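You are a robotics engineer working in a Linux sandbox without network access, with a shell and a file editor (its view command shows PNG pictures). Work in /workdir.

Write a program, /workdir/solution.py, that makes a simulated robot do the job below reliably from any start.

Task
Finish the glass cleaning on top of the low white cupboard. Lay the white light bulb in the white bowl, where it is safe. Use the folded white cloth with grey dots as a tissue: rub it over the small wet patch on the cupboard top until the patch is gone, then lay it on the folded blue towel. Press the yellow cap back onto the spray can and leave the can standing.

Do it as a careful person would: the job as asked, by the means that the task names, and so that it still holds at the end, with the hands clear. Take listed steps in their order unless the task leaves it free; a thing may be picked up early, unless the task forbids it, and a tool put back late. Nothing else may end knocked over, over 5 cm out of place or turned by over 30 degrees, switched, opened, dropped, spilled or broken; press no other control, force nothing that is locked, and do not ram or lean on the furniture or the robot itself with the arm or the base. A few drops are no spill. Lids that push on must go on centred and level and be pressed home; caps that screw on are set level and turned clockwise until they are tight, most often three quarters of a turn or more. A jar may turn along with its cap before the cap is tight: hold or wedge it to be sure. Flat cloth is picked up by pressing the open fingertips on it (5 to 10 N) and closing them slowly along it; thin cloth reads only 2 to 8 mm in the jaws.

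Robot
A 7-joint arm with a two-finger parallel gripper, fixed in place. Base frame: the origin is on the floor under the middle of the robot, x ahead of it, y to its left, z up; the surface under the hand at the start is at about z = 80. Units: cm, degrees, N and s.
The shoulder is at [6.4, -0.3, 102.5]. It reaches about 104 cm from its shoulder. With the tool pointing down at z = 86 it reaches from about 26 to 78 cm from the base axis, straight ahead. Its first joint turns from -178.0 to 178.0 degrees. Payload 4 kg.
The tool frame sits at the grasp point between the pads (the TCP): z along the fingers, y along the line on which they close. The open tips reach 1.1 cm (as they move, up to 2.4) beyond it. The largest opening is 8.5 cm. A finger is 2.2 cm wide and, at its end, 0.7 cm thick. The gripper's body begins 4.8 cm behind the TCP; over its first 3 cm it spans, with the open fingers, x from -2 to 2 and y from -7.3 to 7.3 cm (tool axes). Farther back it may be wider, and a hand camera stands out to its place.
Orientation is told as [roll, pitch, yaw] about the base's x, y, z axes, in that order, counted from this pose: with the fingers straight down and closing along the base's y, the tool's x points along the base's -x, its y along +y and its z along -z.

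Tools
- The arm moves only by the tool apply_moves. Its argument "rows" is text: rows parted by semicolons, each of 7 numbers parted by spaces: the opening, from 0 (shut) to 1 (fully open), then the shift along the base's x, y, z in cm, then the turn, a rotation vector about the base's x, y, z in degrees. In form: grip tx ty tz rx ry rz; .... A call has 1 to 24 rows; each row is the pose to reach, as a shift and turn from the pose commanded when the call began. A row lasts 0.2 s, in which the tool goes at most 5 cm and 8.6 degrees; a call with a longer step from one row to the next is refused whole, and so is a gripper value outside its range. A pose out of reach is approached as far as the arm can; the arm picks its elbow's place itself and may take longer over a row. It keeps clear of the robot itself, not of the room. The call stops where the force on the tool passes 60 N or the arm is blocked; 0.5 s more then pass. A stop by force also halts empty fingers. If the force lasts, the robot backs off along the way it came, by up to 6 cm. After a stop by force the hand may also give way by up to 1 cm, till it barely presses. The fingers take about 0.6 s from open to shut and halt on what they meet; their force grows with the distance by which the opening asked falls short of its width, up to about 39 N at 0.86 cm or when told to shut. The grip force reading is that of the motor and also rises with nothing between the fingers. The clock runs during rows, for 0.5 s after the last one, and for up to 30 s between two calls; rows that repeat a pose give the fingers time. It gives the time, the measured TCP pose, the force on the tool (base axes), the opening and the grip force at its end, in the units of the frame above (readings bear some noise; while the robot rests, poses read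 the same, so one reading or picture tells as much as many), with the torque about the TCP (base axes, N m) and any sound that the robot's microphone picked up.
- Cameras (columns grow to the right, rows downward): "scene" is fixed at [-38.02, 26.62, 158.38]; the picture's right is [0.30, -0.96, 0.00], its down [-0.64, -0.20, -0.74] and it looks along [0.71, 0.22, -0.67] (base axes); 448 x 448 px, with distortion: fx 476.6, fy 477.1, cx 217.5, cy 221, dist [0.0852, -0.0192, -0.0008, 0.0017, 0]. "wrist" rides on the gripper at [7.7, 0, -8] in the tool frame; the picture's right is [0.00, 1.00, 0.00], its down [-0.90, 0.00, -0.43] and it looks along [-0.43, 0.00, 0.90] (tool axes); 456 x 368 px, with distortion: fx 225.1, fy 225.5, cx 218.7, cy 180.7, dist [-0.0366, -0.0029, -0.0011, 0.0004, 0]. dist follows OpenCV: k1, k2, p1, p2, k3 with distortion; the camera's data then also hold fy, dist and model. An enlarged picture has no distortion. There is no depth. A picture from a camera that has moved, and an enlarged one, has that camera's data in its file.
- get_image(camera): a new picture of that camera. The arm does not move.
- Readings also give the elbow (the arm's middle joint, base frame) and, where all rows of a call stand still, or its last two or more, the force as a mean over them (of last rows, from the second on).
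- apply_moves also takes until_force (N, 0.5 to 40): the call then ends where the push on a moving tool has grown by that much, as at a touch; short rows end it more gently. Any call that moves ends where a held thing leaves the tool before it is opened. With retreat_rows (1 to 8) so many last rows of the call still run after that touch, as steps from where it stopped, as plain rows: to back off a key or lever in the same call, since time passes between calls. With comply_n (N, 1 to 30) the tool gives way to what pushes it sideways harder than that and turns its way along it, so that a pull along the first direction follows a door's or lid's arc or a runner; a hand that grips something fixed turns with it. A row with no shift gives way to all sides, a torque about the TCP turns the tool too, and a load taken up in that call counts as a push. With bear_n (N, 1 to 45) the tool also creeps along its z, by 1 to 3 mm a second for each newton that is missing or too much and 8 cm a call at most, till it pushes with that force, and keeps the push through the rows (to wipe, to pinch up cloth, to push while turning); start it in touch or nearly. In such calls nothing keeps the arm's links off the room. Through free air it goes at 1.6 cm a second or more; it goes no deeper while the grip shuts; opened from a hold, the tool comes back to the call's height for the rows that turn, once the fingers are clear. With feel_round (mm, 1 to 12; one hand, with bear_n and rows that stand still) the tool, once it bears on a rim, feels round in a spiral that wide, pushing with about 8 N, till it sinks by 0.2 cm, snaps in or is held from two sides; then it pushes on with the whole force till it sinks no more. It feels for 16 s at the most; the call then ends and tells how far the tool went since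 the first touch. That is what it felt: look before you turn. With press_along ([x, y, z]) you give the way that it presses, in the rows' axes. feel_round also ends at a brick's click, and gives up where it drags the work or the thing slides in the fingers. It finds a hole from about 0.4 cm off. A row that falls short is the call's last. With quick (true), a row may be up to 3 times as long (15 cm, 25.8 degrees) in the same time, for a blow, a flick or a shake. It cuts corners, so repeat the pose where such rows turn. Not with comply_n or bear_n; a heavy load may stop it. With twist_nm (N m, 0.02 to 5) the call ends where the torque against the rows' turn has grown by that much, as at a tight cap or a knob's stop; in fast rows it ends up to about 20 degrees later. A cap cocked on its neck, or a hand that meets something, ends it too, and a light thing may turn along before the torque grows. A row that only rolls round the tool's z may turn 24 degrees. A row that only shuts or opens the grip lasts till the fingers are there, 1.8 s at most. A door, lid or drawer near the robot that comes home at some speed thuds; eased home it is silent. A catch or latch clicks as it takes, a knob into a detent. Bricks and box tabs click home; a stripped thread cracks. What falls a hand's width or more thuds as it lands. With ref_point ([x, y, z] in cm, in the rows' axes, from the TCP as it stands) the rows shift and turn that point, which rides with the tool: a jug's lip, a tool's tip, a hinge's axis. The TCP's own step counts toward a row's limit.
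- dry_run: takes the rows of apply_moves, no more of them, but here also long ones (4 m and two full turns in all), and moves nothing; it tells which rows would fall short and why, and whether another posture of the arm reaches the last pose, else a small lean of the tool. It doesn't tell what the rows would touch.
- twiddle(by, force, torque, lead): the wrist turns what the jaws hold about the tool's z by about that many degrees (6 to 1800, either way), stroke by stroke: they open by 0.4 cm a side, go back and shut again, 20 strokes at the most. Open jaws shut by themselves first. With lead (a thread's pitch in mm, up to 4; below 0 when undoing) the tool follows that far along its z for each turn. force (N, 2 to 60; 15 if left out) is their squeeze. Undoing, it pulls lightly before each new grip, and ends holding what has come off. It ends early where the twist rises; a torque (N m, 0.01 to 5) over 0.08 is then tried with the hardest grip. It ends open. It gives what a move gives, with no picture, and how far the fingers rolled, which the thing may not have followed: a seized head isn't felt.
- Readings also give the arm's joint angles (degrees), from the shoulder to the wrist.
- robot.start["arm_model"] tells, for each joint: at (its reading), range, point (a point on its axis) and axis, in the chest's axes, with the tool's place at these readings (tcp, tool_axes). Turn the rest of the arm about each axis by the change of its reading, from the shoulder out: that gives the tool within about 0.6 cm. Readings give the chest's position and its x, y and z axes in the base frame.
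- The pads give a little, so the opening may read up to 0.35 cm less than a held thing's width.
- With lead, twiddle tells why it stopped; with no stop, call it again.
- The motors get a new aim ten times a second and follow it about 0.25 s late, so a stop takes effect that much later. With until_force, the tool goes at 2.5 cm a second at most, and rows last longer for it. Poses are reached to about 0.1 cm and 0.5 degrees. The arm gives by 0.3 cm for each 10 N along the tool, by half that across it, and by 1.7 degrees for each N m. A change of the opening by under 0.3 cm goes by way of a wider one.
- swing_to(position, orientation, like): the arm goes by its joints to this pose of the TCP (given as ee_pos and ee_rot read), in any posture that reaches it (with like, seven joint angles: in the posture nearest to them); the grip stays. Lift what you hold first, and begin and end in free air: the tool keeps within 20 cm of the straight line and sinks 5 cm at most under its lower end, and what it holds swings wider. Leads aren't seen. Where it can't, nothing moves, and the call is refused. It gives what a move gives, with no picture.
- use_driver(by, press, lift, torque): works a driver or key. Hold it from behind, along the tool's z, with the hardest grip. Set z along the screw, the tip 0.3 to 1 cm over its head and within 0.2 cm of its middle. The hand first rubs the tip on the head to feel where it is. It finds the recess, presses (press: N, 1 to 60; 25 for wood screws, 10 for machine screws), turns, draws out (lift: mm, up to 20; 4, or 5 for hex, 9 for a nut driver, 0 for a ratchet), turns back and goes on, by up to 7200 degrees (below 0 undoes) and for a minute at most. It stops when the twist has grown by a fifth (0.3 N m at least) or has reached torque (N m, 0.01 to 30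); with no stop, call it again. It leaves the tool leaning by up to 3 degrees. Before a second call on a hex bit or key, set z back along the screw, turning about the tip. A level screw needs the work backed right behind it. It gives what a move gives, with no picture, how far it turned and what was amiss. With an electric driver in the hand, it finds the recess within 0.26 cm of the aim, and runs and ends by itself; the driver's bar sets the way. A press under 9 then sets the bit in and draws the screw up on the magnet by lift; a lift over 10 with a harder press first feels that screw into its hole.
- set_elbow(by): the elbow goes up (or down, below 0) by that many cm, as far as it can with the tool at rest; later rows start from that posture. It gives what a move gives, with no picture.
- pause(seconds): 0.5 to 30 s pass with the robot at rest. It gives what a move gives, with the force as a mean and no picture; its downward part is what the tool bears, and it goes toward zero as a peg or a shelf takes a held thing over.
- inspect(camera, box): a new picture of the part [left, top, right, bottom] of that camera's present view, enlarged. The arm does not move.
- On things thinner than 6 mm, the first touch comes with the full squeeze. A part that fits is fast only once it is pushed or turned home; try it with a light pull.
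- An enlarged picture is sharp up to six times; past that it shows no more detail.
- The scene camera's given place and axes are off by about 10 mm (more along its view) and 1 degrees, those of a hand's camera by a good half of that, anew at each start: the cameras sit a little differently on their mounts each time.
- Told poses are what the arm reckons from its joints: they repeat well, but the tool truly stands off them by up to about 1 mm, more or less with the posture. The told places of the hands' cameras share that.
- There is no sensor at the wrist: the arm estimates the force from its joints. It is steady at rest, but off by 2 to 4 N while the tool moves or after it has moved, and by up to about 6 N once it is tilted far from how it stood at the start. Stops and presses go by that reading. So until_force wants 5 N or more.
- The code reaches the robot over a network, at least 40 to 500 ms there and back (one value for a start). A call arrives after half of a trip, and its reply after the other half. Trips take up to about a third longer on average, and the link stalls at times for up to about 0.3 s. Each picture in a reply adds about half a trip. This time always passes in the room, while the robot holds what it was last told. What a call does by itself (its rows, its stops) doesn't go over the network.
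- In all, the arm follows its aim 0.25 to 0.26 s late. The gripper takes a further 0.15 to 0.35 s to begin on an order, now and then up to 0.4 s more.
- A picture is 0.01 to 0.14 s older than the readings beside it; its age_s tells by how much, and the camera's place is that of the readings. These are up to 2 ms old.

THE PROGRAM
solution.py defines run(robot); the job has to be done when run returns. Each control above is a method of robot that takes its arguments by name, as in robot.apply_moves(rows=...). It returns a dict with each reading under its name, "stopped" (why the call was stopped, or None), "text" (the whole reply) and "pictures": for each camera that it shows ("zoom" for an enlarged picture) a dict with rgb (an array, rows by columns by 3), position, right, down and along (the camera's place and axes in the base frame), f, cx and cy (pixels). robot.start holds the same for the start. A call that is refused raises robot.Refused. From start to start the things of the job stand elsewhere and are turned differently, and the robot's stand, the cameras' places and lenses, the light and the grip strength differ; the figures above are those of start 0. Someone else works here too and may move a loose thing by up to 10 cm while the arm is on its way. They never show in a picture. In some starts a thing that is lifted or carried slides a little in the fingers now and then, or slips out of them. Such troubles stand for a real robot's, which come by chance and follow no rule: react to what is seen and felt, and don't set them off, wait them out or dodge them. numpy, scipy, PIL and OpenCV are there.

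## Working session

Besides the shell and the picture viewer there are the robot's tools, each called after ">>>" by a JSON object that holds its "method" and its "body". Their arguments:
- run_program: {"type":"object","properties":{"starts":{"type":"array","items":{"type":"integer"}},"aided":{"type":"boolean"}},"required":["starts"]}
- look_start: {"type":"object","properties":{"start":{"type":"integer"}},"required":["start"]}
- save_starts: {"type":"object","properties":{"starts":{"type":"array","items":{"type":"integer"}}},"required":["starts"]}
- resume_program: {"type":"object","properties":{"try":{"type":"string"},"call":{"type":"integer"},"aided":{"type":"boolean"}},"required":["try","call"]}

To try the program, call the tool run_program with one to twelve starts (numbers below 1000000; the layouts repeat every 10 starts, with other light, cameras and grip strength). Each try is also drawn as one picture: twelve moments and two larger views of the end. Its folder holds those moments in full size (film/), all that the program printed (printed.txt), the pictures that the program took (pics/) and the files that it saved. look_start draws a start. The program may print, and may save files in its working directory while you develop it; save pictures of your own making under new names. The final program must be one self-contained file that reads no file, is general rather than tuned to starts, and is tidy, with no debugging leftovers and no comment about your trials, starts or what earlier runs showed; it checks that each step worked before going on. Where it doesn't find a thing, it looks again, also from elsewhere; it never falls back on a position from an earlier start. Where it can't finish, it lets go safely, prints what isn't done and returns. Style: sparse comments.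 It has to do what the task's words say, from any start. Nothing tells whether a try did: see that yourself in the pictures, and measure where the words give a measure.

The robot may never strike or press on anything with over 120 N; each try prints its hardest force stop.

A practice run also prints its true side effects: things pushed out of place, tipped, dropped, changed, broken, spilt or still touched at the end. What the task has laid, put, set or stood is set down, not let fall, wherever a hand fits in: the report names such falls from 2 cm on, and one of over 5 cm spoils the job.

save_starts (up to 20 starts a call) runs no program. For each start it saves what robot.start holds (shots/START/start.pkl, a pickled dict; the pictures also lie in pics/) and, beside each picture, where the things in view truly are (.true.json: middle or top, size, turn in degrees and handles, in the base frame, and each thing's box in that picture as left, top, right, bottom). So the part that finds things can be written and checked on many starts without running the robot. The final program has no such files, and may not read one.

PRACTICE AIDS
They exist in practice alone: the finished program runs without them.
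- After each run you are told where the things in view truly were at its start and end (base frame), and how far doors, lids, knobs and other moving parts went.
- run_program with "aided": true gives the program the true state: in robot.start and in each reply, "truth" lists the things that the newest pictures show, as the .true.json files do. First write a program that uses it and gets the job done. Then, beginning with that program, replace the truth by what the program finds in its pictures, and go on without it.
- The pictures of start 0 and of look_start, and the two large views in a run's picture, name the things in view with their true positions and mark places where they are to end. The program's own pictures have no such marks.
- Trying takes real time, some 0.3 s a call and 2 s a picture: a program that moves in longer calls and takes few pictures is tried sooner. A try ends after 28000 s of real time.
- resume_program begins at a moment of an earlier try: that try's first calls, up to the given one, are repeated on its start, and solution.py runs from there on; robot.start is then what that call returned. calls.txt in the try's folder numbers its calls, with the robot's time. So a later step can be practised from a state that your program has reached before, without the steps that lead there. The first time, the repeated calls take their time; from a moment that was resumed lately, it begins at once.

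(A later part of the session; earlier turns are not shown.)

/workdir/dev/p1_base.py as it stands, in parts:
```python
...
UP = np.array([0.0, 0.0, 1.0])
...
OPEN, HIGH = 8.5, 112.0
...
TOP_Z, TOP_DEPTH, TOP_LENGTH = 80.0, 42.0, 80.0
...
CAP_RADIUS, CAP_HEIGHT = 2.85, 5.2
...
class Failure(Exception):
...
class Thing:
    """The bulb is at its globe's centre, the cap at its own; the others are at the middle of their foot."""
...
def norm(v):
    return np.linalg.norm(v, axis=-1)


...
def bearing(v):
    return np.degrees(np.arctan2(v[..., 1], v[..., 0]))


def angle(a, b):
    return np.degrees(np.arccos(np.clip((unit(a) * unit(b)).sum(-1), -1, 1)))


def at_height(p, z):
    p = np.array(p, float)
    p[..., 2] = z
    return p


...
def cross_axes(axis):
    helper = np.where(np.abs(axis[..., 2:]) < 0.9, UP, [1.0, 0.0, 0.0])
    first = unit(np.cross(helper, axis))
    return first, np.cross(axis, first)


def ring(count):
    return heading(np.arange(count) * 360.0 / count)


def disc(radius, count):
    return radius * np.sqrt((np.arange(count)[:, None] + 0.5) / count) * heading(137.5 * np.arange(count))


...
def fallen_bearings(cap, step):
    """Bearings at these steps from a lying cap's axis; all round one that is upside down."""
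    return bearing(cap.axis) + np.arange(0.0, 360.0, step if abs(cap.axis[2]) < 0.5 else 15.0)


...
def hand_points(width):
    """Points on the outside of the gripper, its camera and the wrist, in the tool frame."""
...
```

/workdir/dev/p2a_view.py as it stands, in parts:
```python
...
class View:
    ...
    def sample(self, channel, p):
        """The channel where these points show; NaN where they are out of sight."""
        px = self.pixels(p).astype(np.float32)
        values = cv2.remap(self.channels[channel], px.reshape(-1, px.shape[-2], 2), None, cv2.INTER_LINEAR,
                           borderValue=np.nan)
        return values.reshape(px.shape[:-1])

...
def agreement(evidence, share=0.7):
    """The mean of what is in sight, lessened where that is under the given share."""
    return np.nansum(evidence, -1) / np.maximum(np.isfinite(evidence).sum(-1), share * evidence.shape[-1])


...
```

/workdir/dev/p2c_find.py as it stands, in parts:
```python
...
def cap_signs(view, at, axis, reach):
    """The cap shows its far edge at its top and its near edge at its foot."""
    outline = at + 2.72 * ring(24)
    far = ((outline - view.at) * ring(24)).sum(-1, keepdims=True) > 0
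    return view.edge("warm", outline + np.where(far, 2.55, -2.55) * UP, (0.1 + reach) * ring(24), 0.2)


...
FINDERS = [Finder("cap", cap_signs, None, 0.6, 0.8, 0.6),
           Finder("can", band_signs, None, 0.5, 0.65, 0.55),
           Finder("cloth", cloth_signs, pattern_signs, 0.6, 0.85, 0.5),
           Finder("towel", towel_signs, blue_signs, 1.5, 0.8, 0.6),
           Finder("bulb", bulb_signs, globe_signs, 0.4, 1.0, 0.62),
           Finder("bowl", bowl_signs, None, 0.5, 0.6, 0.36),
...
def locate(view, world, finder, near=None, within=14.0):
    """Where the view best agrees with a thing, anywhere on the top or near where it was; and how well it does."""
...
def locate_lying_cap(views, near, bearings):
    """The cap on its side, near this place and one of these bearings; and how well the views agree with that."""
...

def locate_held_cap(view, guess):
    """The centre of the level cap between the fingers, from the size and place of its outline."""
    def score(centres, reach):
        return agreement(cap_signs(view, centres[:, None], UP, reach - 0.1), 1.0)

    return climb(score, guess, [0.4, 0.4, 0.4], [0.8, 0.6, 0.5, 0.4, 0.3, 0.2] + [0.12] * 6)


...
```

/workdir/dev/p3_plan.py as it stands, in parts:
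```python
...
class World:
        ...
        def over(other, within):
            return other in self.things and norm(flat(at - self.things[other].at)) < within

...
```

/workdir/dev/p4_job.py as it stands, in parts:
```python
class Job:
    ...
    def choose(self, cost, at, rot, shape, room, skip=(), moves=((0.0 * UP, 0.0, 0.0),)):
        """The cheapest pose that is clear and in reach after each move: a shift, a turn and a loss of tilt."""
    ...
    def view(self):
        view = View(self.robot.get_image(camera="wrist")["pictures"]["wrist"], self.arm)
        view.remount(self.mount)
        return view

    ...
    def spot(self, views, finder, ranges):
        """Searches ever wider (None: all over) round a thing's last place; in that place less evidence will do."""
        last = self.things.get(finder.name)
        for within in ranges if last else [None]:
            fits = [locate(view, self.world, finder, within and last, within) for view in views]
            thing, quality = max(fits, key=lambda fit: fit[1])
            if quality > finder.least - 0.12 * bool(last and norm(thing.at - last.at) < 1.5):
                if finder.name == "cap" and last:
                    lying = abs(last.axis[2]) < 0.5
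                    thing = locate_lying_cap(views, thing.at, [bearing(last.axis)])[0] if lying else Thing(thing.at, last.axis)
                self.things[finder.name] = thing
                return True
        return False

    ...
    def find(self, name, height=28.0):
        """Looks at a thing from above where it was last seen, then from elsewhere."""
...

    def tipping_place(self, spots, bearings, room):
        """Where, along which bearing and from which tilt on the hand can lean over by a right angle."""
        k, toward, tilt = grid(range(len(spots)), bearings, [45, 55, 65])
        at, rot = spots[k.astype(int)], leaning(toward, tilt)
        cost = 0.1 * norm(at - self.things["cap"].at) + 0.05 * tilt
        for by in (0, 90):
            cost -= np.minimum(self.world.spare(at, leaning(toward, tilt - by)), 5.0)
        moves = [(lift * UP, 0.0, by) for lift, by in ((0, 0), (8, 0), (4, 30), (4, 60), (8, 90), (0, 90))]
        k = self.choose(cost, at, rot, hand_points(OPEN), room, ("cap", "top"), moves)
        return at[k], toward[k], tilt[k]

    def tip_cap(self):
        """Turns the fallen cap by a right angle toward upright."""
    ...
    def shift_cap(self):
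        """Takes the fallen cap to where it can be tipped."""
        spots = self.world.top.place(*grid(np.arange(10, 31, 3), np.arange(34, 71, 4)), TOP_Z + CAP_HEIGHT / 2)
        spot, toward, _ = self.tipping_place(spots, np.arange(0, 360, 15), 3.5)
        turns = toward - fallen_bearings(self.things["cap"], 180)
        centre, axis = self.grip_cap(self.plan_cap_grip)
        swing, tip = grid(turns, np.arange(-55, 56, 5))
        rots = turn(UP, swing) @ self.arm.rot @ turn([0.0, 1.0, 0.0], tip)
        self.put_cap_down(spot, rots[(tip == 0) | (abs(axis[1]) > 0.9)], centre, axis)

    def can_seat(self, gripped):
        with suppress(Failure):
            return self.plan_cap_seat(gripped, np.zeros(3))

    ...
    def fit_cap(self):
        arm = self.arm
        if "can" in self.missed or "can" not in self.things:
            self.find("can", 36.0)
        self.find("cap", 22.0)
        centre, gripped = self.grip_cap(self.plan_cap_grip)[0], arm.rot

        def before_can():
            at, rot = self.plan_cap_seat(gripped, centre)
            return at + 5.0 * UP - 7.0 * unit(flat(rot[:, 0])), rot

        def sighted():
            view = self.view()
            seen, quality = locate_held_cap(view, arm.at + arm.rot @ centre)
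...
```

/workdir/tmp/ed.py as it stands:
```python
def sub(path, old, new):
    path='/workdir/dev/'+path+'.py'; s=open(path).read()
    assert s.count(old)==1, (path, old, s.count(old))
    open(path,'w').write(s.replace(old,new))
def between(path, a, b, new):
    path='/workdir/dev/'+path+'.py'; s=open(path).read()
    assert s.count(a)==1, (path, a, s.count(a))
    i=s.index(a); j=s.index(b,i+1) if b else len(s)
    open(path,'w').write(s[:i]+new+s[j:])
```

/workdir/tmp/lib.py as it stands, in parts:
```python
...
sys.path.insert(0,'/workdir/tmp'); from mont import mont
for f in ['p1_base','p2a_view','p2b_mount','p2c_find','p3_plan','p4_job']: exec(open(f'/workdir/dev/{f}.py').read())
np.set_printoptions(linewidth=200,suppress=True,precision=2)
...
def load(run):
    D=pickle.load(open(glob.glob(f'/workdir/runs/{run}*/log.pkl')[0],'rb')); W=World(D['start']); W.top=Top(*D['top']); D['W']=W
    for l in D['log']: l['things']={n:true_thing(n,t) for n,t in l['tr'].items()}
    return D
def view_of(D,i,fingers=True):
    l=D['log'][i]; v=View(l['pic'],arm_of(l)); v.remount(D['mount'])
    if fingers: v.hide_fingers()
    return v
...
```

```bash
cd /workdir && ls runs | tr '\n' ' ' && cat > tmp/m1.py <<'E'
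exec(open('/workdir/tmp/lib.py').read())
def feat(v,at,axis):
    a,b=cross_axes(axis); pts=at+2.6*axis+disc(2.2,60)[:,:2]@np.array([a,b])
    L=v.sample('light',pts); Wm=v.sample('warm',pts)
    around=np.nanmedian(v.sample('light',at_height(at,80)+4.5*ring(24)))
    rim=np.nanmedian(v.sample('light',at+2.6*axis+2.65*ring(24)))
    return np.nanpercentile(L,15),np.nanmedian(L),np.nanpercentile(L,90),around,rim,np.nanpercentile(Wm,15),np.nanpercentile(L,15)/around
for f in sorted(glob.glob('/workdir/runs/02*/log.pkl')+glob.glob('/workdir/runs/01[89]*/log.pkl')):
    run=f.split('/')[-2]
    try: D=load(run)
    except Exception as e: print(run,'x'); continue
    for i,l in enumerate(D['log']):
        fs=[f for f in l.get('fits',[]) if f[0]=='cap']
        if not fs: continue
        f=max(fs,key=lambda f:f[-1]); c=f[4]
        if c[2]>84 or f[-1]<0.5 or norm(l['pic']['position']-c)>27 : continue
        v=view_of(D,i)
        if angle(v.at-c,UP)<25 and ('find/' in l['tag'] or 'approach' in l['tag']): print(run,i,l['tag'][:8],round(f[-1],2),np.round(feat(v,c,UP),2))
E
OMP_NUM_THREADS=1 python tmp/m1.py 2>&1 | grep -v Warn
```

```text
002_start0 003_start0 003_start9 004_start6 005_start0 006_start0 007_start0 008_start6 009_start6 010_start6 011_start6 012_start6 013_start7 014_start20 014_start27 014_start29 015_start6 016_start30 016_start34 017_start40 017_start41 017_start42 017_start43 017_start44 017_start45 017_start46 017_start47 017_start48 017_start49 018_start50 018_start53 019_start101 019_start102 019_start104 019_start105 019_start106 019_start107 020_start102 020_start104 020_start107 020_start45 021_start110 021_start111 021_start112 021_start113 021_start114 021_start115 021_start116 021_start117 021_start118 021_start119 021_start127 021_start129 022_start200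 022_start204 022_start207 018_start50 24 find/loo 0.99 [0.61 0.64 0.72 0.78 0.68 0.64 0.78]
018_start50 25 approach 1.0 [0.64 0.65 0.67 0.85 0.71 0.69 0.75]
018_start53 39 find/loo 0.99 [0.6  0.67 0.74 0.94 0.63 0.6  0.64]
018_start53 40 approach 1.0 [0.55 0.59 0.66 0.97 0.71 0.61 0.57]
019_start101 24 find/loo 1.0 [0.6  0.62 0.71 0.75 0.67 0.63 0.8 ]
019_start101 25 approach 1.0 [0.61 0.63 0.78 0.97 0.69 0.66 0.63]
019_start104 22 find/loo 0.99 [0.56 0.59 0.68 0.72 0.63 0.57 0.78]
019_start104 23 approach 1.0 [0.58 0.6  0.64 0.96 0.7  0.61 0.6 ]
019_start105 22 find/loo 0.99 [0.61 0.62 0.7  0.76 0.69 0.6  0.8 ]
019_start105 23 approach 0.99 [0.6  0.62 0.74 0.95 0.65 0.62 0.63]
019_start106 21 find/loo 0.99 [0.6  0.62 0.7  0.75 0.67 0.61 0.8 ]
019_start106 22 approach 1.0 [0.6  0.62 0.75 0.93 0.65 0.64 0.64]
019_start107 21 find/loo 0.99 [0.58 0.6  0.68 0.73 0.64 0.58 0.8 ]
019_start107 22 approach 1.0 [0.61 0.63 0.76 0.92 0.67 0.64 0.67]
020_start107 x
021_start110 22 find/loo 0.99 [0.63 0.66 0.74 0.79 0.69 0.64 0.79]
021_start110 23 approach 0.99 [0.62 0.64 0.67 0.81 0.67 0.66 0.76]
021_start111 21 find/loo 0.99 [0.62 0.64 0.72 0.77 0.71 0.63 0.81]
021_start111 22 approach 1.0 [0.61 0.62 0.78 0.94 0.67 0.66 0.65]
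021_start112 27 find/loo 0.99 [0.62 0.65 0.73 0.79 0.67 0.64 0.79]
021_start112 28 approach 1.0 [0.61 0.64 0.66 0.84 0.66 0.67 0.73]
021_start113 53 find/loo 0.99 [0.57 0.63 0.71 0.84 0.63 0.61 0.68]
021_start113 54 approach 1.0 [0.55 0.59 0.76 0.98 0.69 0.63 0.56]
021_start114 22 find/loo 0.99 [0.57 0.59 0.68 0.72 0.64 0.55 0.79]
021_start114 23 approach 1.0 [0.6  0.62 0.73 0.95 0.67 0.59 0.63]
021_start115 22 find/loo 0.99 [0.6  0.62 0.71 0.76 0.68 0.62 0.79]
021_start115 23 approach 1.0 [0.58 0.61 0.74 0.93 0.68 0.64 0.62]
021_start116 23 find/loo 0.99 [0.6  0.62 0.71 0.73 0.64 0.62 0.81]
021_start116 24 approach 1.0 [0.58 0.6  0.71 0.92 0.64 0.63 0.63]
021_start116 26 approach 0.85 [0.52 0.58 0.62 0.74 0.59 0.58 0.7 ]
021_start116 27 find/loo 0.89 [0.52 0.63 0.71 0.74 0.59 0.59 0.71]
021_start116 28 approach 0.86 [0.5  0.59 0.63 0.74 0.6  0.57 0.67]
021_start116 29 find/loo 0.89 [0.51 0.63 0.7  0.73 0.61 0.58 0.69]
021_start116 30 approach 0.83 [0.51 0.59 0.63 0.73 0.59 0.57 0.69]
021_start116 34 find/loo 0.9 [0.52 0.62 0.69 0.72 0.62 0.59 0.73]
021_start116 35 approach 0.88 [0.51 0.61 0.7  0.82 0.64 0.57 0.62]
021_start116 36 find/loo 0.9 [0.52 0.65 0.71 0.73 0.6  0.6  0.71]
021_start116 37 approach 0.88 [0.51 0.6  0.71 0.81 0.67 0.58 0.62]
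021_start116 38 find/loo 0.91 [0.53 0.63 0.73 0.74 0.58 0.61 0.72]
021_start116 39 approach 0.88 [0.51 0.61 0.74 0.82 0.65 0.58 0.62]
021_start116 40 find/loo 0.88 [0.53 0.65 0.73 0.73 0.59 0.58 0.73]
021_start116 41 approach 0.87 [0.5  0.6  0.73 0.82 0.63 0.57 0.61]
021_start117 27 find/loo 0.99 [0.59 0.61 0.7  0.73 0.65 0.6  0.81]
021_start117 28 approach 1.0 [0.62 0.65 0.79 0.97 0.7  0.67 0.64]
021_start118 21 find/loo 0.99 [0.66 0.7  0.78 0.81 0.73 0.68 0.82]
021_start118 22 approach 1.0 [0.63 0.75 0.83 1.   0.77 0.69 0.63]
021_start119 27 find/loo 0.99 [0.61 0.62 0.68 0.75 0.68 0.62 0.81]
021_start119 28 approach 1.0 [0.65 0.66 0.69 0.84 0.7  0.71 0.78]
021_start127 23 find/loo 0.99 [0.59 0.62 0.7  0.73 0.65 0.61 0.82]
021_start127 24 approach 1.0 [0.61 0.63 0.75 0.94 0.68 0.65 0.65]
021_start129 22 find/loo 0.99 [0.59 0.6  0.65 0.72 0.62 0.61 0.82]
021_start129 23 approach 1.0 [0.65 0.67 0.68 0.83 0.71 0.71 0.78]
022_start200 5 find/loo 0.99 [0.66 0.69 0.77 0.83 0.71 0.67 0.8 ]
022_start204 5 find/loo 0.99 [0.57 0.59 0.69 0.73 0.64 0.57 0.78]
022_start204 6 approach 1.0 [0.57 0.59 0.62 0.93 0.68 0.59 0.61]
022_start204 7 find/loo 1.0 [0.76 0.78 0.82 0.92 0.78 0.85 0.83]
022_start204 9 approach 1.0 [0.75 0.78 0.84 0.94 0.72 0.77 0.8 ]
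022_start204 10 find/loo 0.88 [0.67 0.76 0.9  0.89 0.7  0.76 0.76]
022_start204 14 find/loo 0.96 [0.28 0.36 0.42 0.91 0.53 0.18 0.3 ]
022_start204 17 find/loo 0.88 [0.65 0.77 0.9  0.83 0.71 0.75 0.78]
022_start204 21 find/loo 1.0 [0.76 0.79 0.82 0.94 0.76 0.86 0.82]
022_start207 5 find/loo 0.99 [0.6  0.62 0.7  0.77 0.63 0.6  0.78]
```

```bash
cd /workdir && cat > tmp/m2.py <<'E'
exec(open('/workdir/tmp/lib.py').read())
for run,idx in (('022_start204',range(5,23)),('021_start116',list(range(23,42)))):
    D=load(run); W=D['W']
    for i in idx:
        l=D['log'][i]; v=view_of(D,i); t=l['tr'].get('cap')
        fs=[f for f in l['fits'] if f[0]=='cap']
        near=Thing(t['centre']) if t else (Thing(max(fs,key=lambda f:f[-1])[4]) if fs else None)
        if near is None: continue
        st,q=locate(v,W,FINDERS[0],near,3.0)
        qs=agreement(cap_signs(v,st.at,UP,0.0))
        ly,ql=locate_lying_cap([v],st.at,np.arange(0,180,15))
        l2,q2=locate_lying_cap([v],st.at,[bearing(ly.axis)+90])
        print(run[-3:],i,t and (t['tilt'],t['yaw']%180),'slant %.0f d %.0f'%(angle(v.at-st.at,UP),norm(v.at-st.at)),'q %.2f stand %.2f lying %.2f yaw %.0f | other %.2f yaw %.0f'%(q,qs,ql,bearing(ly.axis)%180,q2,bearing(l2.axis)%180),'err',t and (st.at-t['centre']).round(1),t and (ly.at-t['centre']).round(1))
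E
OMP_NUM_THREADS=1 python tmp/m2.py 2>&1 | grep -v Warn
```

```text
204 5 (0, 0.0) slant 9 d 23 q 0.99 stand 0.90 lying 0.45 yaw 127 | other 0.45 yaw 28 err [0. 0. 0.] [0.1 0.3 0.2]
204 6 (0, 0.0) slant 3 d 23 q 1.00 stand 0.95 lying 0.43 yaw 101 | other 0.40 yaw 24 err [-0.1  0.1  0. ] [-0.2  0.2  0.2]
204 7 (0, 165.0) slant 9 d 23 q 1.00 stand 0.94 lying 0.51 yaw 176 | other 0.50 yaw 74 err [0.  0.1 0. ] [-0.2  0.2  0.2]
204 8 (0, 165.0) slant 22 d 23 q 0.98 stand 0.85 lying 0.52 yaw 14 | other 0.49 yaw 114 err [0.  0.1 0. ] [-0.2  0.5  0.2]
204 9 (0, 165.0) slant 10 d 21 q 1.00 stand 0.93 lying 0.47 yaw 152 | other 0.45 yaw 78 err [ 0.  -0.1  0. ] [-0.2 -0.1  0.2]
204 10 (90, 47.0) slant 7 d 23 q 0.88 stand 0.64 lying 0.88 yaw 137 | other 0.80 yaw 47 err [-0.2 -0.1 -0.3] [-0.   0.1 -0.1]
204 11 (90, 47.0) slant 23 d 23 q 0.90 stand 0.61 lying 0.82 yaw 137 | other 0.66 yaw 49 err [-0.4  0.2 -0.3] [-0.2  0.3 -0.1]
204 12 (90, 47.0) slant 25 d 23 q 0.91 stand 0.62 lying 0.81 yaw 137 | other 0.52 yaw 48 err [-0.1 -0.1 -0.3] [ 0.1  0.  -0.1]
204 13 (90, 47.0) slant 61 d 18 q 0.63 stand 0.37 lying 0.45 yaw 137 | other 0.38 yaw 63 err [-0.2 -0.1 -0.3] [-0.2  0.1 -0.1]
204 14 (180, 97.0) slant 9 d 23 q 0.96 stand 0.69 lying 0.39 yaw 41 | other 0.36 yaw 141 err [-0.1 -0.   0. ] [-0.1  0.1  0.2]
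204 15 (180, 97.0) slant 23 d 23 q 0.97 stand 0.79 lying 0.44 yaw 158 | other 0.42 yaw 67 err [0.1 0.2 0. ] [0.2 0.7 0.2]
204 16 (180, 97.0) slant 61 d 18 q 0.86 stand 0.52 lying 0.48 yaw 61 | other 0.31 yaw 144 err [-0.1 -0.1  0. ] [-0.8  0.2  0.2]
204 17 (90, 46.0) slant 9 d 23 q 0.88 stand 0.60 lying 0.89 yaw 136 | other 0.79 yaw 45 err [-0.2 -0.1 -0.3] [-0.1  0.1 -0.1]
204 18 (90, 46.0) slant 22 d 23 q 0.90 stand 0.59 lying 0.81 yaw 136 | other 0.65 yaw 48 err [-0.5  0.2 -0.3] [-0.2  0.3 -0.1]
204 19 (90, 46.0) slant 25 d 23 q 0.92 stand 0.61 lying 0.82 yaw 136 | other 0.52 yaw 46 err [-0.1 -0.1 -0.3] [ 0.1  0.  -0.1]
204 20 (90, 46.0) slant 61 d 18 q 0.62 stand 0.34 lying 0.56 yaw 136 | other 0.32 yaw 57 err [-0.4  0.2 -0.3] [-0.2  0.1 -0.1]
204 21 (0, 166.0) slant 9 d 23 q 1.00 stand 0.94 lying 0.51 yaw 176 | other 0.49 yaw 77 err [0.  0.1 0. ] [-0.1  0.2  0.2]
204 22 (0, 166.0) slant 22 d 23 q 0.97 stand 0.82 lying 0.52 yaw 57 | other 0.49 yaw 155 err [-0.   0.2  0. ] [-0.1 -0.2  0.2]
116 23 None slant 10 d 22 q 0.99 stand 0.88 lying 0.46 yaw 29 | other 0.45 yaw 109 err None None
116 24 None slant 1 d 21 q 1.00 stand 0.94 lying 0.43 yaw 135 | other 0.39 yaw 32 err None None
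116 25 None slant 27 d 24 q 0.91 stand 0.59 lying 0.78 yaw 107 | other 0.49 yaw 15 err None None
116 26 None slant 4 d 21 q 0.85 stand 0.53 lying 0.73 yaw 106 | other 0.63 yaw 17 err None None
116 27 None slant 12 d 22 q 0.89 stand 0.57 lying 0.73 yaw 108 | other 0.64 yaw 19 err None None
116 28 None slant 4 d 21 q 0.86 stand 0.52 lying 0.73 yaw 108 | other 0.64 yaw 18 err None None
116 29 None slant 11 d 22 q 0.89 stand 0.58 lying 0.73 yaw 110 | other 0.68 yaw 20 err None None
116 30 None slant 4 d 21 q 0.83 stand 0.51 lying 0.73 yaw 110 | other 0.65 yaw 19 err None None
116 31 None slant 36 d 49 q 0.82 stand 0.52 lying 0.63 yaw 114 | other 0.39 yaw 16 err None None
116 32 None slant 32 d 46 q 0.60 stand 0.36 lying 0.67 yaw 112 | other 0.50 yaw 23 err None None
116 33 None slant 31 d 46 q 0.60 stand 0.36 lying 0.58 yaw 112 | other 0.46 yaw 18 err None None
116 34 None slant 10 d 22 q 0.90 stand 0.53 lying 0.74 yaw 113 | other 0.69 yaw 24 err None None
116 35 None slant 4 d 21 q 0.88 stand 0.50 lying 0.74 yaw 111 | other 0.68 yaw 22 err None None
116 36 None slant 10 d 22 q 0.90 stand 0.56 lying 0.75 yaw 113 | other 0.67 yaw 24 err None None
116 37 None slant 4 d 21 q 0.88 stand 0.50 lying 0.76 yaw 113 | other 0.67 yaw 22 err None None
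116 38 None slant 11 d 22 q 0.91 stand 0.56 lying 0.74 yaw 113 | other 0.68 yaw 23 err None None
116 39 None slant 4 d 21 q 0.88 stand 0.49 lying 0.74 yaw 113 | other 0.68 yaw 23 err None None
116 40 None slant 11 d 22 q 0.88 stand 0.54 lying 0.73 yaw 113 | other 0.64 yaw 23 err None None
116 41 None slant 4 d 21 q 0.87 stand 0.52 lying 0.75 yaw 111 | other 0.67 yaw 22 err None None
```

```bash
cd /workdir && cat > tmp/e.py <<'E'
exec(open('/workdir/tmp/ed.py').read())
sub('p2c_find','''def locate_held_cap(view, guess):''','''def cap_posture(view, cap):
    """The cap as it stands or lies under the camera. Its axis points to its closed end; lying, it keeps its sense."""
    lying, quality = locate_lying_cap([view], cap.at, bearing(cap.axis) + np.arange(-75.0, 91.0, 15.0))
    if quality > agreement(cap_signs(view, cap.at, UP, 0.0)):
        return lying
    face = view.sample("light", cap.at + CAP_HEIGHT / 2 * UP + disc(2.2, 60))
    around = view.sample("light", at_height(cap.at, TOP_Z) + 4.5 * ring(24))
    return Thing(cap.at, -UP if np.nanpercentile(face, 15) < 0.43 * np.nanmedian(around) else UP)


def locate_held_cap(view, guess):''')
sub('p4_job','''                if finder.name == "cap" and last:
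                    lying = abs(last.axis[2]) < 0.5
                    thing = locate_lying_cap(views, thing.at, [bearing(last.axis)])[0] if lying else Thing(thing.at, last.axis)
''','''                if finder.name == "cap" and last:
                    thing.axis = last.axis
                    if abs(last.axis[2]) < 0.5:
                        thing = locate_lying_cap(views, thing.at, bearing(last.axis) + np.array([0.0, 90.0]))[0]
''')
sub('p4_job','''        spot, toward, _ = self.tipping_place(spots, np.arange(0, 360, 15), 3.5)
''','''        spot, toward, _ = self.tipping_place(spots, np.arange(0, 360, 15), 3.5, 2.5, 1.7)
''')
sub('p4_job','''    def tipping_place(self, spots, bearings, room):''','''    def tipping_place(self, spots, bearings, *rooms):''')
sub('p4_job','''        k = self.choose(cost, at, rot, hand_points(OPEN), room, ("cap", "top"), moves)
        return at[k], toward[k], tilt[k]
''','''        for room in rooms:
            with suppress(Failure):
                k = self.choose(cost, at, rot, hand_points(OPEN), room, ("cap", "top"), moves)
                return at[k], toward[k], tilt[k]
        raise Failure("found no room to turn the cap")
''')
sub('p4_job','''    def can_seat(self, gripped):''','''    def stand_cap(self):
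        """Finds the cap, and stands it up if it has fallen over."""
        for _ in range(7):
            seen = self.find("cap", 22.0)
            cap = self.things["cap"] = cap_posture(self.view(), seen)
            if cap.axis[2] > 0.5:
                return
            try:
                self.tipping_place(cap.at[None], fallen_bearings(cap, 180), 1.5)
            except Failure:
                self.shift_cap()
            else:
                self.tip_cap()
        raise Failure("the cap does not stand upright")

    def can_seat(self, gripped):''')
sub('p4_job','''        self.find("cap", 22.0)
        centre, gripped =''','''        self.stand_cap()
        centre, gripped =''')
E
python tmp/e.py && cat tmp/t6.py && cat runs/021_start116/printed.txt | head -40; cat runs/021_start113/printed.txt | head -60
```

```text
exec(open('/workdir/tmp/t5.py').read().split('for k in range(int(sys.argv[1]))')[0])
print(angle_between(leaning(20.,45.)@turn([0,-1.,0],30.),leaning(20.,15.)))
for k in range(int(sys.argv[1])):
    s=k%10; job,note=setup(s,k>=30); top=job.world.top; W=job.world; out=[]; arm=job.arm
    job.things['bulb']=Thing(job.things['bowl'].at+4*UP,heading(0.)); job.things['cloth']=Thing(job.things['towel'].at+5.6*UP,heading(0.))
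    while True:
        axis=-UP if rng.random()<0.2 else heading(rng.uniform(0,360)); at=top.place(min(rng.normal(30,9),39.8),rng.normal(45,10),82.7); pts=revolved(at,axis,CAP)
        if top.local(pts)[:,0].max()<43 and top.margin(at)>1 and min(distance_to(n,t,pts).min() for n,t in job.things.items() if n!='cap')>0.1: break
    job.things['cap']=Thing(at,axis); t=time.time()
    def grip_cap(plan):
        cap=job.things['cap']; look=job.pose_above(cap.at,22.)
        at,rot,back,w=plan(); out.append('t%.0f w%.1f'%(angle(rot[:,2],-UP),w)); out.append(rt(job,look,(at+back,rot),hand_points(w)))
        arm.at,arm.rot=at+4*UP,rot; c=(cap.at-at)@rot; ax=cap.axis@rot; arm.load=revolved(c,ax,CAP); return c,ax
    def travel(at,rot):
        out.append('-> t%.0f turn %.0f'%(angle(rot[:,2],-UP),angle_between(arm.rot,rot))); out.append(rt(job,arm.pose,(at,rot),np.concatenate([hand_points(5.6),arm.load]),('cap',),1.0)+' |')
    job.grip_cap=grip_cap; job.travel=travel; job.lower=job.let_go=arm.line=lambda *a,**k:None
    try:
        for _ in range(5):
            cap=job.things['cap']; out.append('%s %s'%(top.local(cap.at)[:2].round(0),'UP' if cap.axis[2]>.5 else 'inv' if cap.axis[2]<-.5 else '%.0f'%((bearing(cap.axis)-W.outward(cap.at))%360)))
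            if cap.axis[2]>.5: grip_cap(job.plan_cap_grip); break
            try: job.tipping_place(cap.at[None],fallen_bearings(cap,180),1.5); step=job.tip_cap
            except Failure: step=job.shift_cap
            step()
        else: out.append('LOOP')
    except Failure as e: out.append('FAIL '+str(e)+' can'+str(top.local(job.things['can'].at)[:2].round(1)))
    print(s,'%.0fs'%(time.time()-t),' '.join(out),flush=True)
  refused after call 0 swing_to it found no way there; nothing moved {'position': [1.0, 47.0, 116.0], 'orientation': [-0.0, 26.0, -84.0], 'like': [96.0, 10.0, 0.0, 100.0, 0.0, 60.0, 0.0]} [ 51.   3.  -0.  87.   0.  90. 129.]
  refused after call 0 swing_to it found no way there; nothing moved {'position': [1.0, 47.0, 116.0], 'orientation': [-0.0, 26.0, -84.0], 'like': [84.0, 10.0, -25.0, 100.0, 0.0, 60.0, 0.0]} [ 51.   3.  -0.  87.   0.  90. 129.]
  refused after call 0 swing_to it found no way there; nothing moved {'position': [1.0, 47.0, 121.0], 'orientation': [-0.0, 26.0, -84.0], 'like': [96.0, 10.0, 0.0, 100.0, 0.0, 60.0, 0.0]} [ 51.   3.  -0.  87.   0.  90. 129.]
  refused after call 0 swing_to it found no way there; nothing moved {'position': [1.0, 47.0, 121.0], 'orientation': [-0.0, 26.0, -84.0], 'like': [84.0, 10.0, -25.0, 100.0, 0.0, 60.0, 0.0]} [ 51.   3.  -0.  87.   0.  90. 129.]
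find_top ok call 10 pic 5 t 21.1 cpu 12
   {'cap': [32.9, 36.5], 'can': [35.2, 54.1], 'cloth': [15.6, 45.6], 'towel': [12.2, 21.1], 'bulb': [32.0, 68.6], 'bowl': [33.3, 15.4], 'patch': [14.6, 66.1]}
stow_bulb ok call 27 pic 9 t 65.7 cpu 4
  spot cloth pic 10 err 0.0 at [15.  58.3 80. ] from [14.8 63.6 80. ]
wipe ok call 80 pic 17 t 185.3 cpu 3
lay_cloth ok call 117 pic 23 t 285.8 cpu 3
  call 126 None stopped in row 7: the held thing left the tool; the commande [33.35, 61.99, 95.53] 4.64 
fit_cap: it slipped out of the fingers
   call 126 ['fit_cap:1315', 'bring:966', 'travel:751', 'follow:702', 'send:691', 'take:673'] [33.35 61.99 95.53] 4.64
  spot cap pic 25 err 0.0 at [37.4 42.1 82.6] from [32.9 36.4 82.6]
fit_cap: missed the cap
   call 135 ['fit_cap:1300', 'hold:825'] [40.07 65.18 82.98] 7.31
fit_cap: missed the cap
   call 144 ['fit_cap:1300', 'hold:825'] [40.26 65.49 82.97] 7.28
fit_cap: missed the cap
   call 153 ['fit_cap:1300', 'hold:825'] [40.04 65.49 82.96] 7.25
fit_cap FAILED call 155 pic 31 t 352.3 cpu 1
fit_cap: missed the cap
   call 168 ['fit_cap:1300', 'hold:825'] [39.82 65.64 82.99] 7.48
fit_cap: missed the cap
   call 177 ['fit_cap:1300', 'hold:825'] [39.51 65.69 82.9 ] 7.48
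fit_cap: missed the cap
   call 186 ['fit_cap:1300', 'hold:825'] [39.51 65.79 82.92] 7.48
fit_cap: missed the cap
   call 195 ['fit_cap:1300', 'hold:825'] [39.64 65.99 82.98] 7.48
fit_cap FAILED call 197 pic 42 t 424.5 cpu 1
NOT DONE: the cap is not on the can
  call 1 None  [-3.73, 37.41, 110.63] 8.5 ["row 1 (row 1: the arm would meet the robot's body; short by 1.4 cm and 0.0 degrees)"]
  refused after call 1 swing_to it found no way there; nothing moved {'position': [-1.0, 47.0, 116.0], 'orientation': [-0.0, 26.0, -81.0], 'like': [99.0, 10.0, 0.0, 100.0, 0.0, 60.0, 0.0]} [ 86.  11. -23.  84.   4.  86.  71.]
  refused after call 1 swing_to it found no way there; nothing moved {'position': [-1.0, 47.0, 116.0], 'orientation': [-0.0, 26.0, -81.0], 'like': [86.0, 10.0, -25.0, 100.0, 0.0, 60.0, 0.0]} [ 86.  11. -23.  84.   4.  86.  71.]
  refused after call 1 swing_to it found no way there; nothing moved {'position': [-1.0, 47.0, 121.0], 'orientation': [-0.0, 26.0, -81.0], 'like': [99.0, 10.0, 0.0, 100.0, 0.0, 60.0, 0.0]} [ 86.  11. -23.  84.   4.  86.  71.]
  refused after call 1 swing_to it found no way there; nothing moved {'position': [-1.0, 47.0, 121.0], 'orientation': [-0.0, 26.0, -81.0], 'like': [86.0, 10.0, -25.0, 100.0, 0.0, 60.0, 0.0]} [ 86.  11. -23.  84.   4.  86.  71.]
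find_top ok call 11 pic 5 t 20.3 cpu 11
   {'cap': [33.0, 36.4], 'can': [27.2, 46.1], 'cloth': [13.1, 44.1], 'towel': [12.2, 20.4], 'bulb': [26.0, 63.2], 'bowl': [33.3, 15.2], 'patch': [14.6, 66.2]}
stow_bulb ok call 28 pic 9 t 71.7 cpu 5
wipe ok call 66 pic 15 t 169.6 cpu 2
  call 85 None stopped in row 14: the held thing left the tool; the command [21.75, 42.3, 102.83] 0.0 
lay_cloth: it slipped out of the fingers
   call 85 ['lay_cloth:1245', 'bring:966', 'travel:751', 'follow:702', 'send:691', 'take:673'] [ 21.75  42.3  102.83] 0.0
  not seen cloth pic 19 [0.26]
  spot cloth pic 22 err 0.0 at [16.4 48.3 80. ] from [ 5.5 62.9 80. ]
  refused after call 110 swing_to it found no way there; nothing moved {'position': [1.0, 47.0, 116.0], 'orientation': [0.0, 26.0, -84.0], 'like': [96.0, 10.0, 0.0, 100.0, 0.0, 60.0, 0.0]} [ 87.  45. -47.  34.  41.  99. 138.]
  refused after call 110 swing_to it found no way there; nothing moved {'position': [1.0, 47.0, 116.0], 'orientation': [0.0, 26.0, -84.0], 'like': [84.0, 10.0, -25.0, 100.0, 0.0, 60.0, 0.0]} [ 87.  45. -47.  34.  41.  99. 138.]
  refused after call 110 swing_to it found no way there; nothing moved {'position': [1.0, 47.0, 121.0], 'orientation': [0.0, 26.0, -84.0], 'like': [96.0, 10.0, 0.0, 100.0, 0.0, 60.0, 0.0]} [ 87.  45. -47.  34.  41.  99. 138.]
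  refused after call 110 swing_to it found no way there; nothing moved {'position': [1.0, 47.0, 121.0], 'orientation': [0.0, 26.0, -84.0], 'like': [84.0, 10.0, -25.0, 100.0, 0.0, 60.0, 0.0]} [ 87.  45. -47.  34.  41.  99. 138.]
  not seen cloth pic 24 [0.49]
  not seen cloth pic 28 [0.46]
  not seen cloth pic 32 [0.42]
lay_cloth: cannot find the cloth
   call 129 ['lay_cloth:1231', 'take_cloth:1192', 'find:941'] [ 5.4  55.97 97.79] 8.5
  not seen cloth pic 34 [0.48]
  not seen cloth pic 38 [0.48]
  not seen cloth pic 42 [0.42]
lay_cloth: cannot find the cloth
   call 151 ['lay_cloth:1231', 'take_cloth:1192', 'find:941'] [ 5.45 55.89 97.84] 8.5
  not seen cloth pic 44 [0.47]
  not seen cloth pic 48 [0.49]
  not seen cloth pic 52 [0.41]
lay_cloth: cannot find the cloth
   call 173 ['lay_cloth:1231', 'take_cloth:1192', 'find:941'] [ 5.44 55.95 97.83] 8.5
lay_cloth FAILED call 175 pic 53 t 440.3 cpu 23
  call 189 snap stopped in row 10: the force on the tool changed by as much  [26.48, 64.63, 99.36] 5.62 
fit_cap ok call 192 pic 57 t 474.2 cpu 1
  not seen cloth pic 61 [0.49]
  not seen cloth pic 65 [0.48]
  not seen cloth pic 69 [0.42]
lay_cloth: cannot find the cloth
   call 218 ['lay_cloth:1231', 'take_cloth:1192', 'find:941'] [ 5.47 55.96 97.81] 8.46
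  not seen cloth pic 71 [0.49]
  not seen cloth pic 75 [0.46]
  not seen cloth pic 79 [0.43]
lay_cloth: cannot find the cloth
   call 240 ['lay_cloth:1231', 'take_cloth:1192', 'find:941'] [ 5.36 56.01 97.8 ] 8.46
  not seen cloth pic 81 [0.47]
  not seen cloth pic 85 [0.46]
  not seen cloth pic 89 [0.42]
lay_cloth: cannot find the cloth
   call 262 ['lay_cloth:1231', 'take_cloth:1192', 'find:941'] [ 5.55 55.85 97.91] 8.46
  not seen cloth pic 91 [0.48]
  not seen cloth pic 95 [0.46]
  not seen cloth pic 99 [0.43]
lay_cloth: cannot find the cloth
   call 284 ['lay_cloth:1231', 'take_cloth:1192', 'find:941'] [ 5.49 55.98 97.91] 8.46
lay_cloth FAILED call 286 pic 100 t 669.7 cpu 26
NOT DONE: the cloth is not on the towel
```

```bash
cd /workdir && cat tmp/g1.py; OMP_NUM_THREADS=1 python tmp/g1.py tmp/o.png 4 021_start113:15,17,19,22,23,24,28 021_start117:15-19
```

```text
exec(open('/workdir/tmp/lib.py').read())
def rect(v,top,c,z,half=14,S=16):
    a=np.arange(-half,half,1/S); U,V=np.meshgrid(-a,-a,indexing='ij')
    cl=top.local(c); P=top.place(cl[0]+U,cl[1]+V,z)
    px=v.pixels(P).astype(np.float32)
    im=cv2.remap(bgr(v,1.3),px,None,cv2.INTER_CUBIC)
    y=int((cl[0]+half)*S); cv2.line(im,(0,y),(20,y),(0,0,255),1); cv2.line(im,(im.shape[1]-20,y),(im.shape[1],y),(0,0,255),1)
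    return im
if __name__=='__main__':
    ims=[]
    for a in sys.argv[3:]:
        run,_,idx=a.partition(':'); D=load(run)
        for i in [j for x in idx.split(',') for j in (range(int(x.split('-')[0]),int(x.split('-')[-1])+1))]:
            l=D['log'][i]; v=view_of(D,i)
            f=max([f for f in l['fits'] if f[0]=='cloth'],key=lambda f:f[-1],default=None)
            if f is None: continue
            im=rect(v,D['W'].top,f[4],f[4][2]+2)
            cv2.putText(im,f"{run[-3:]}:{i} {D['W'].top.local(f[4]).round(1)} {(bearing(f[5])-D['W'].top.angle)%360:.0f} q{f[-1]:.2f}",(5,14),0,0.5,(0,0,255),1); ims.append(im)
    cv2.imwrite(sys.argv[1],mont(ims,int(sys.argv[2])))
```

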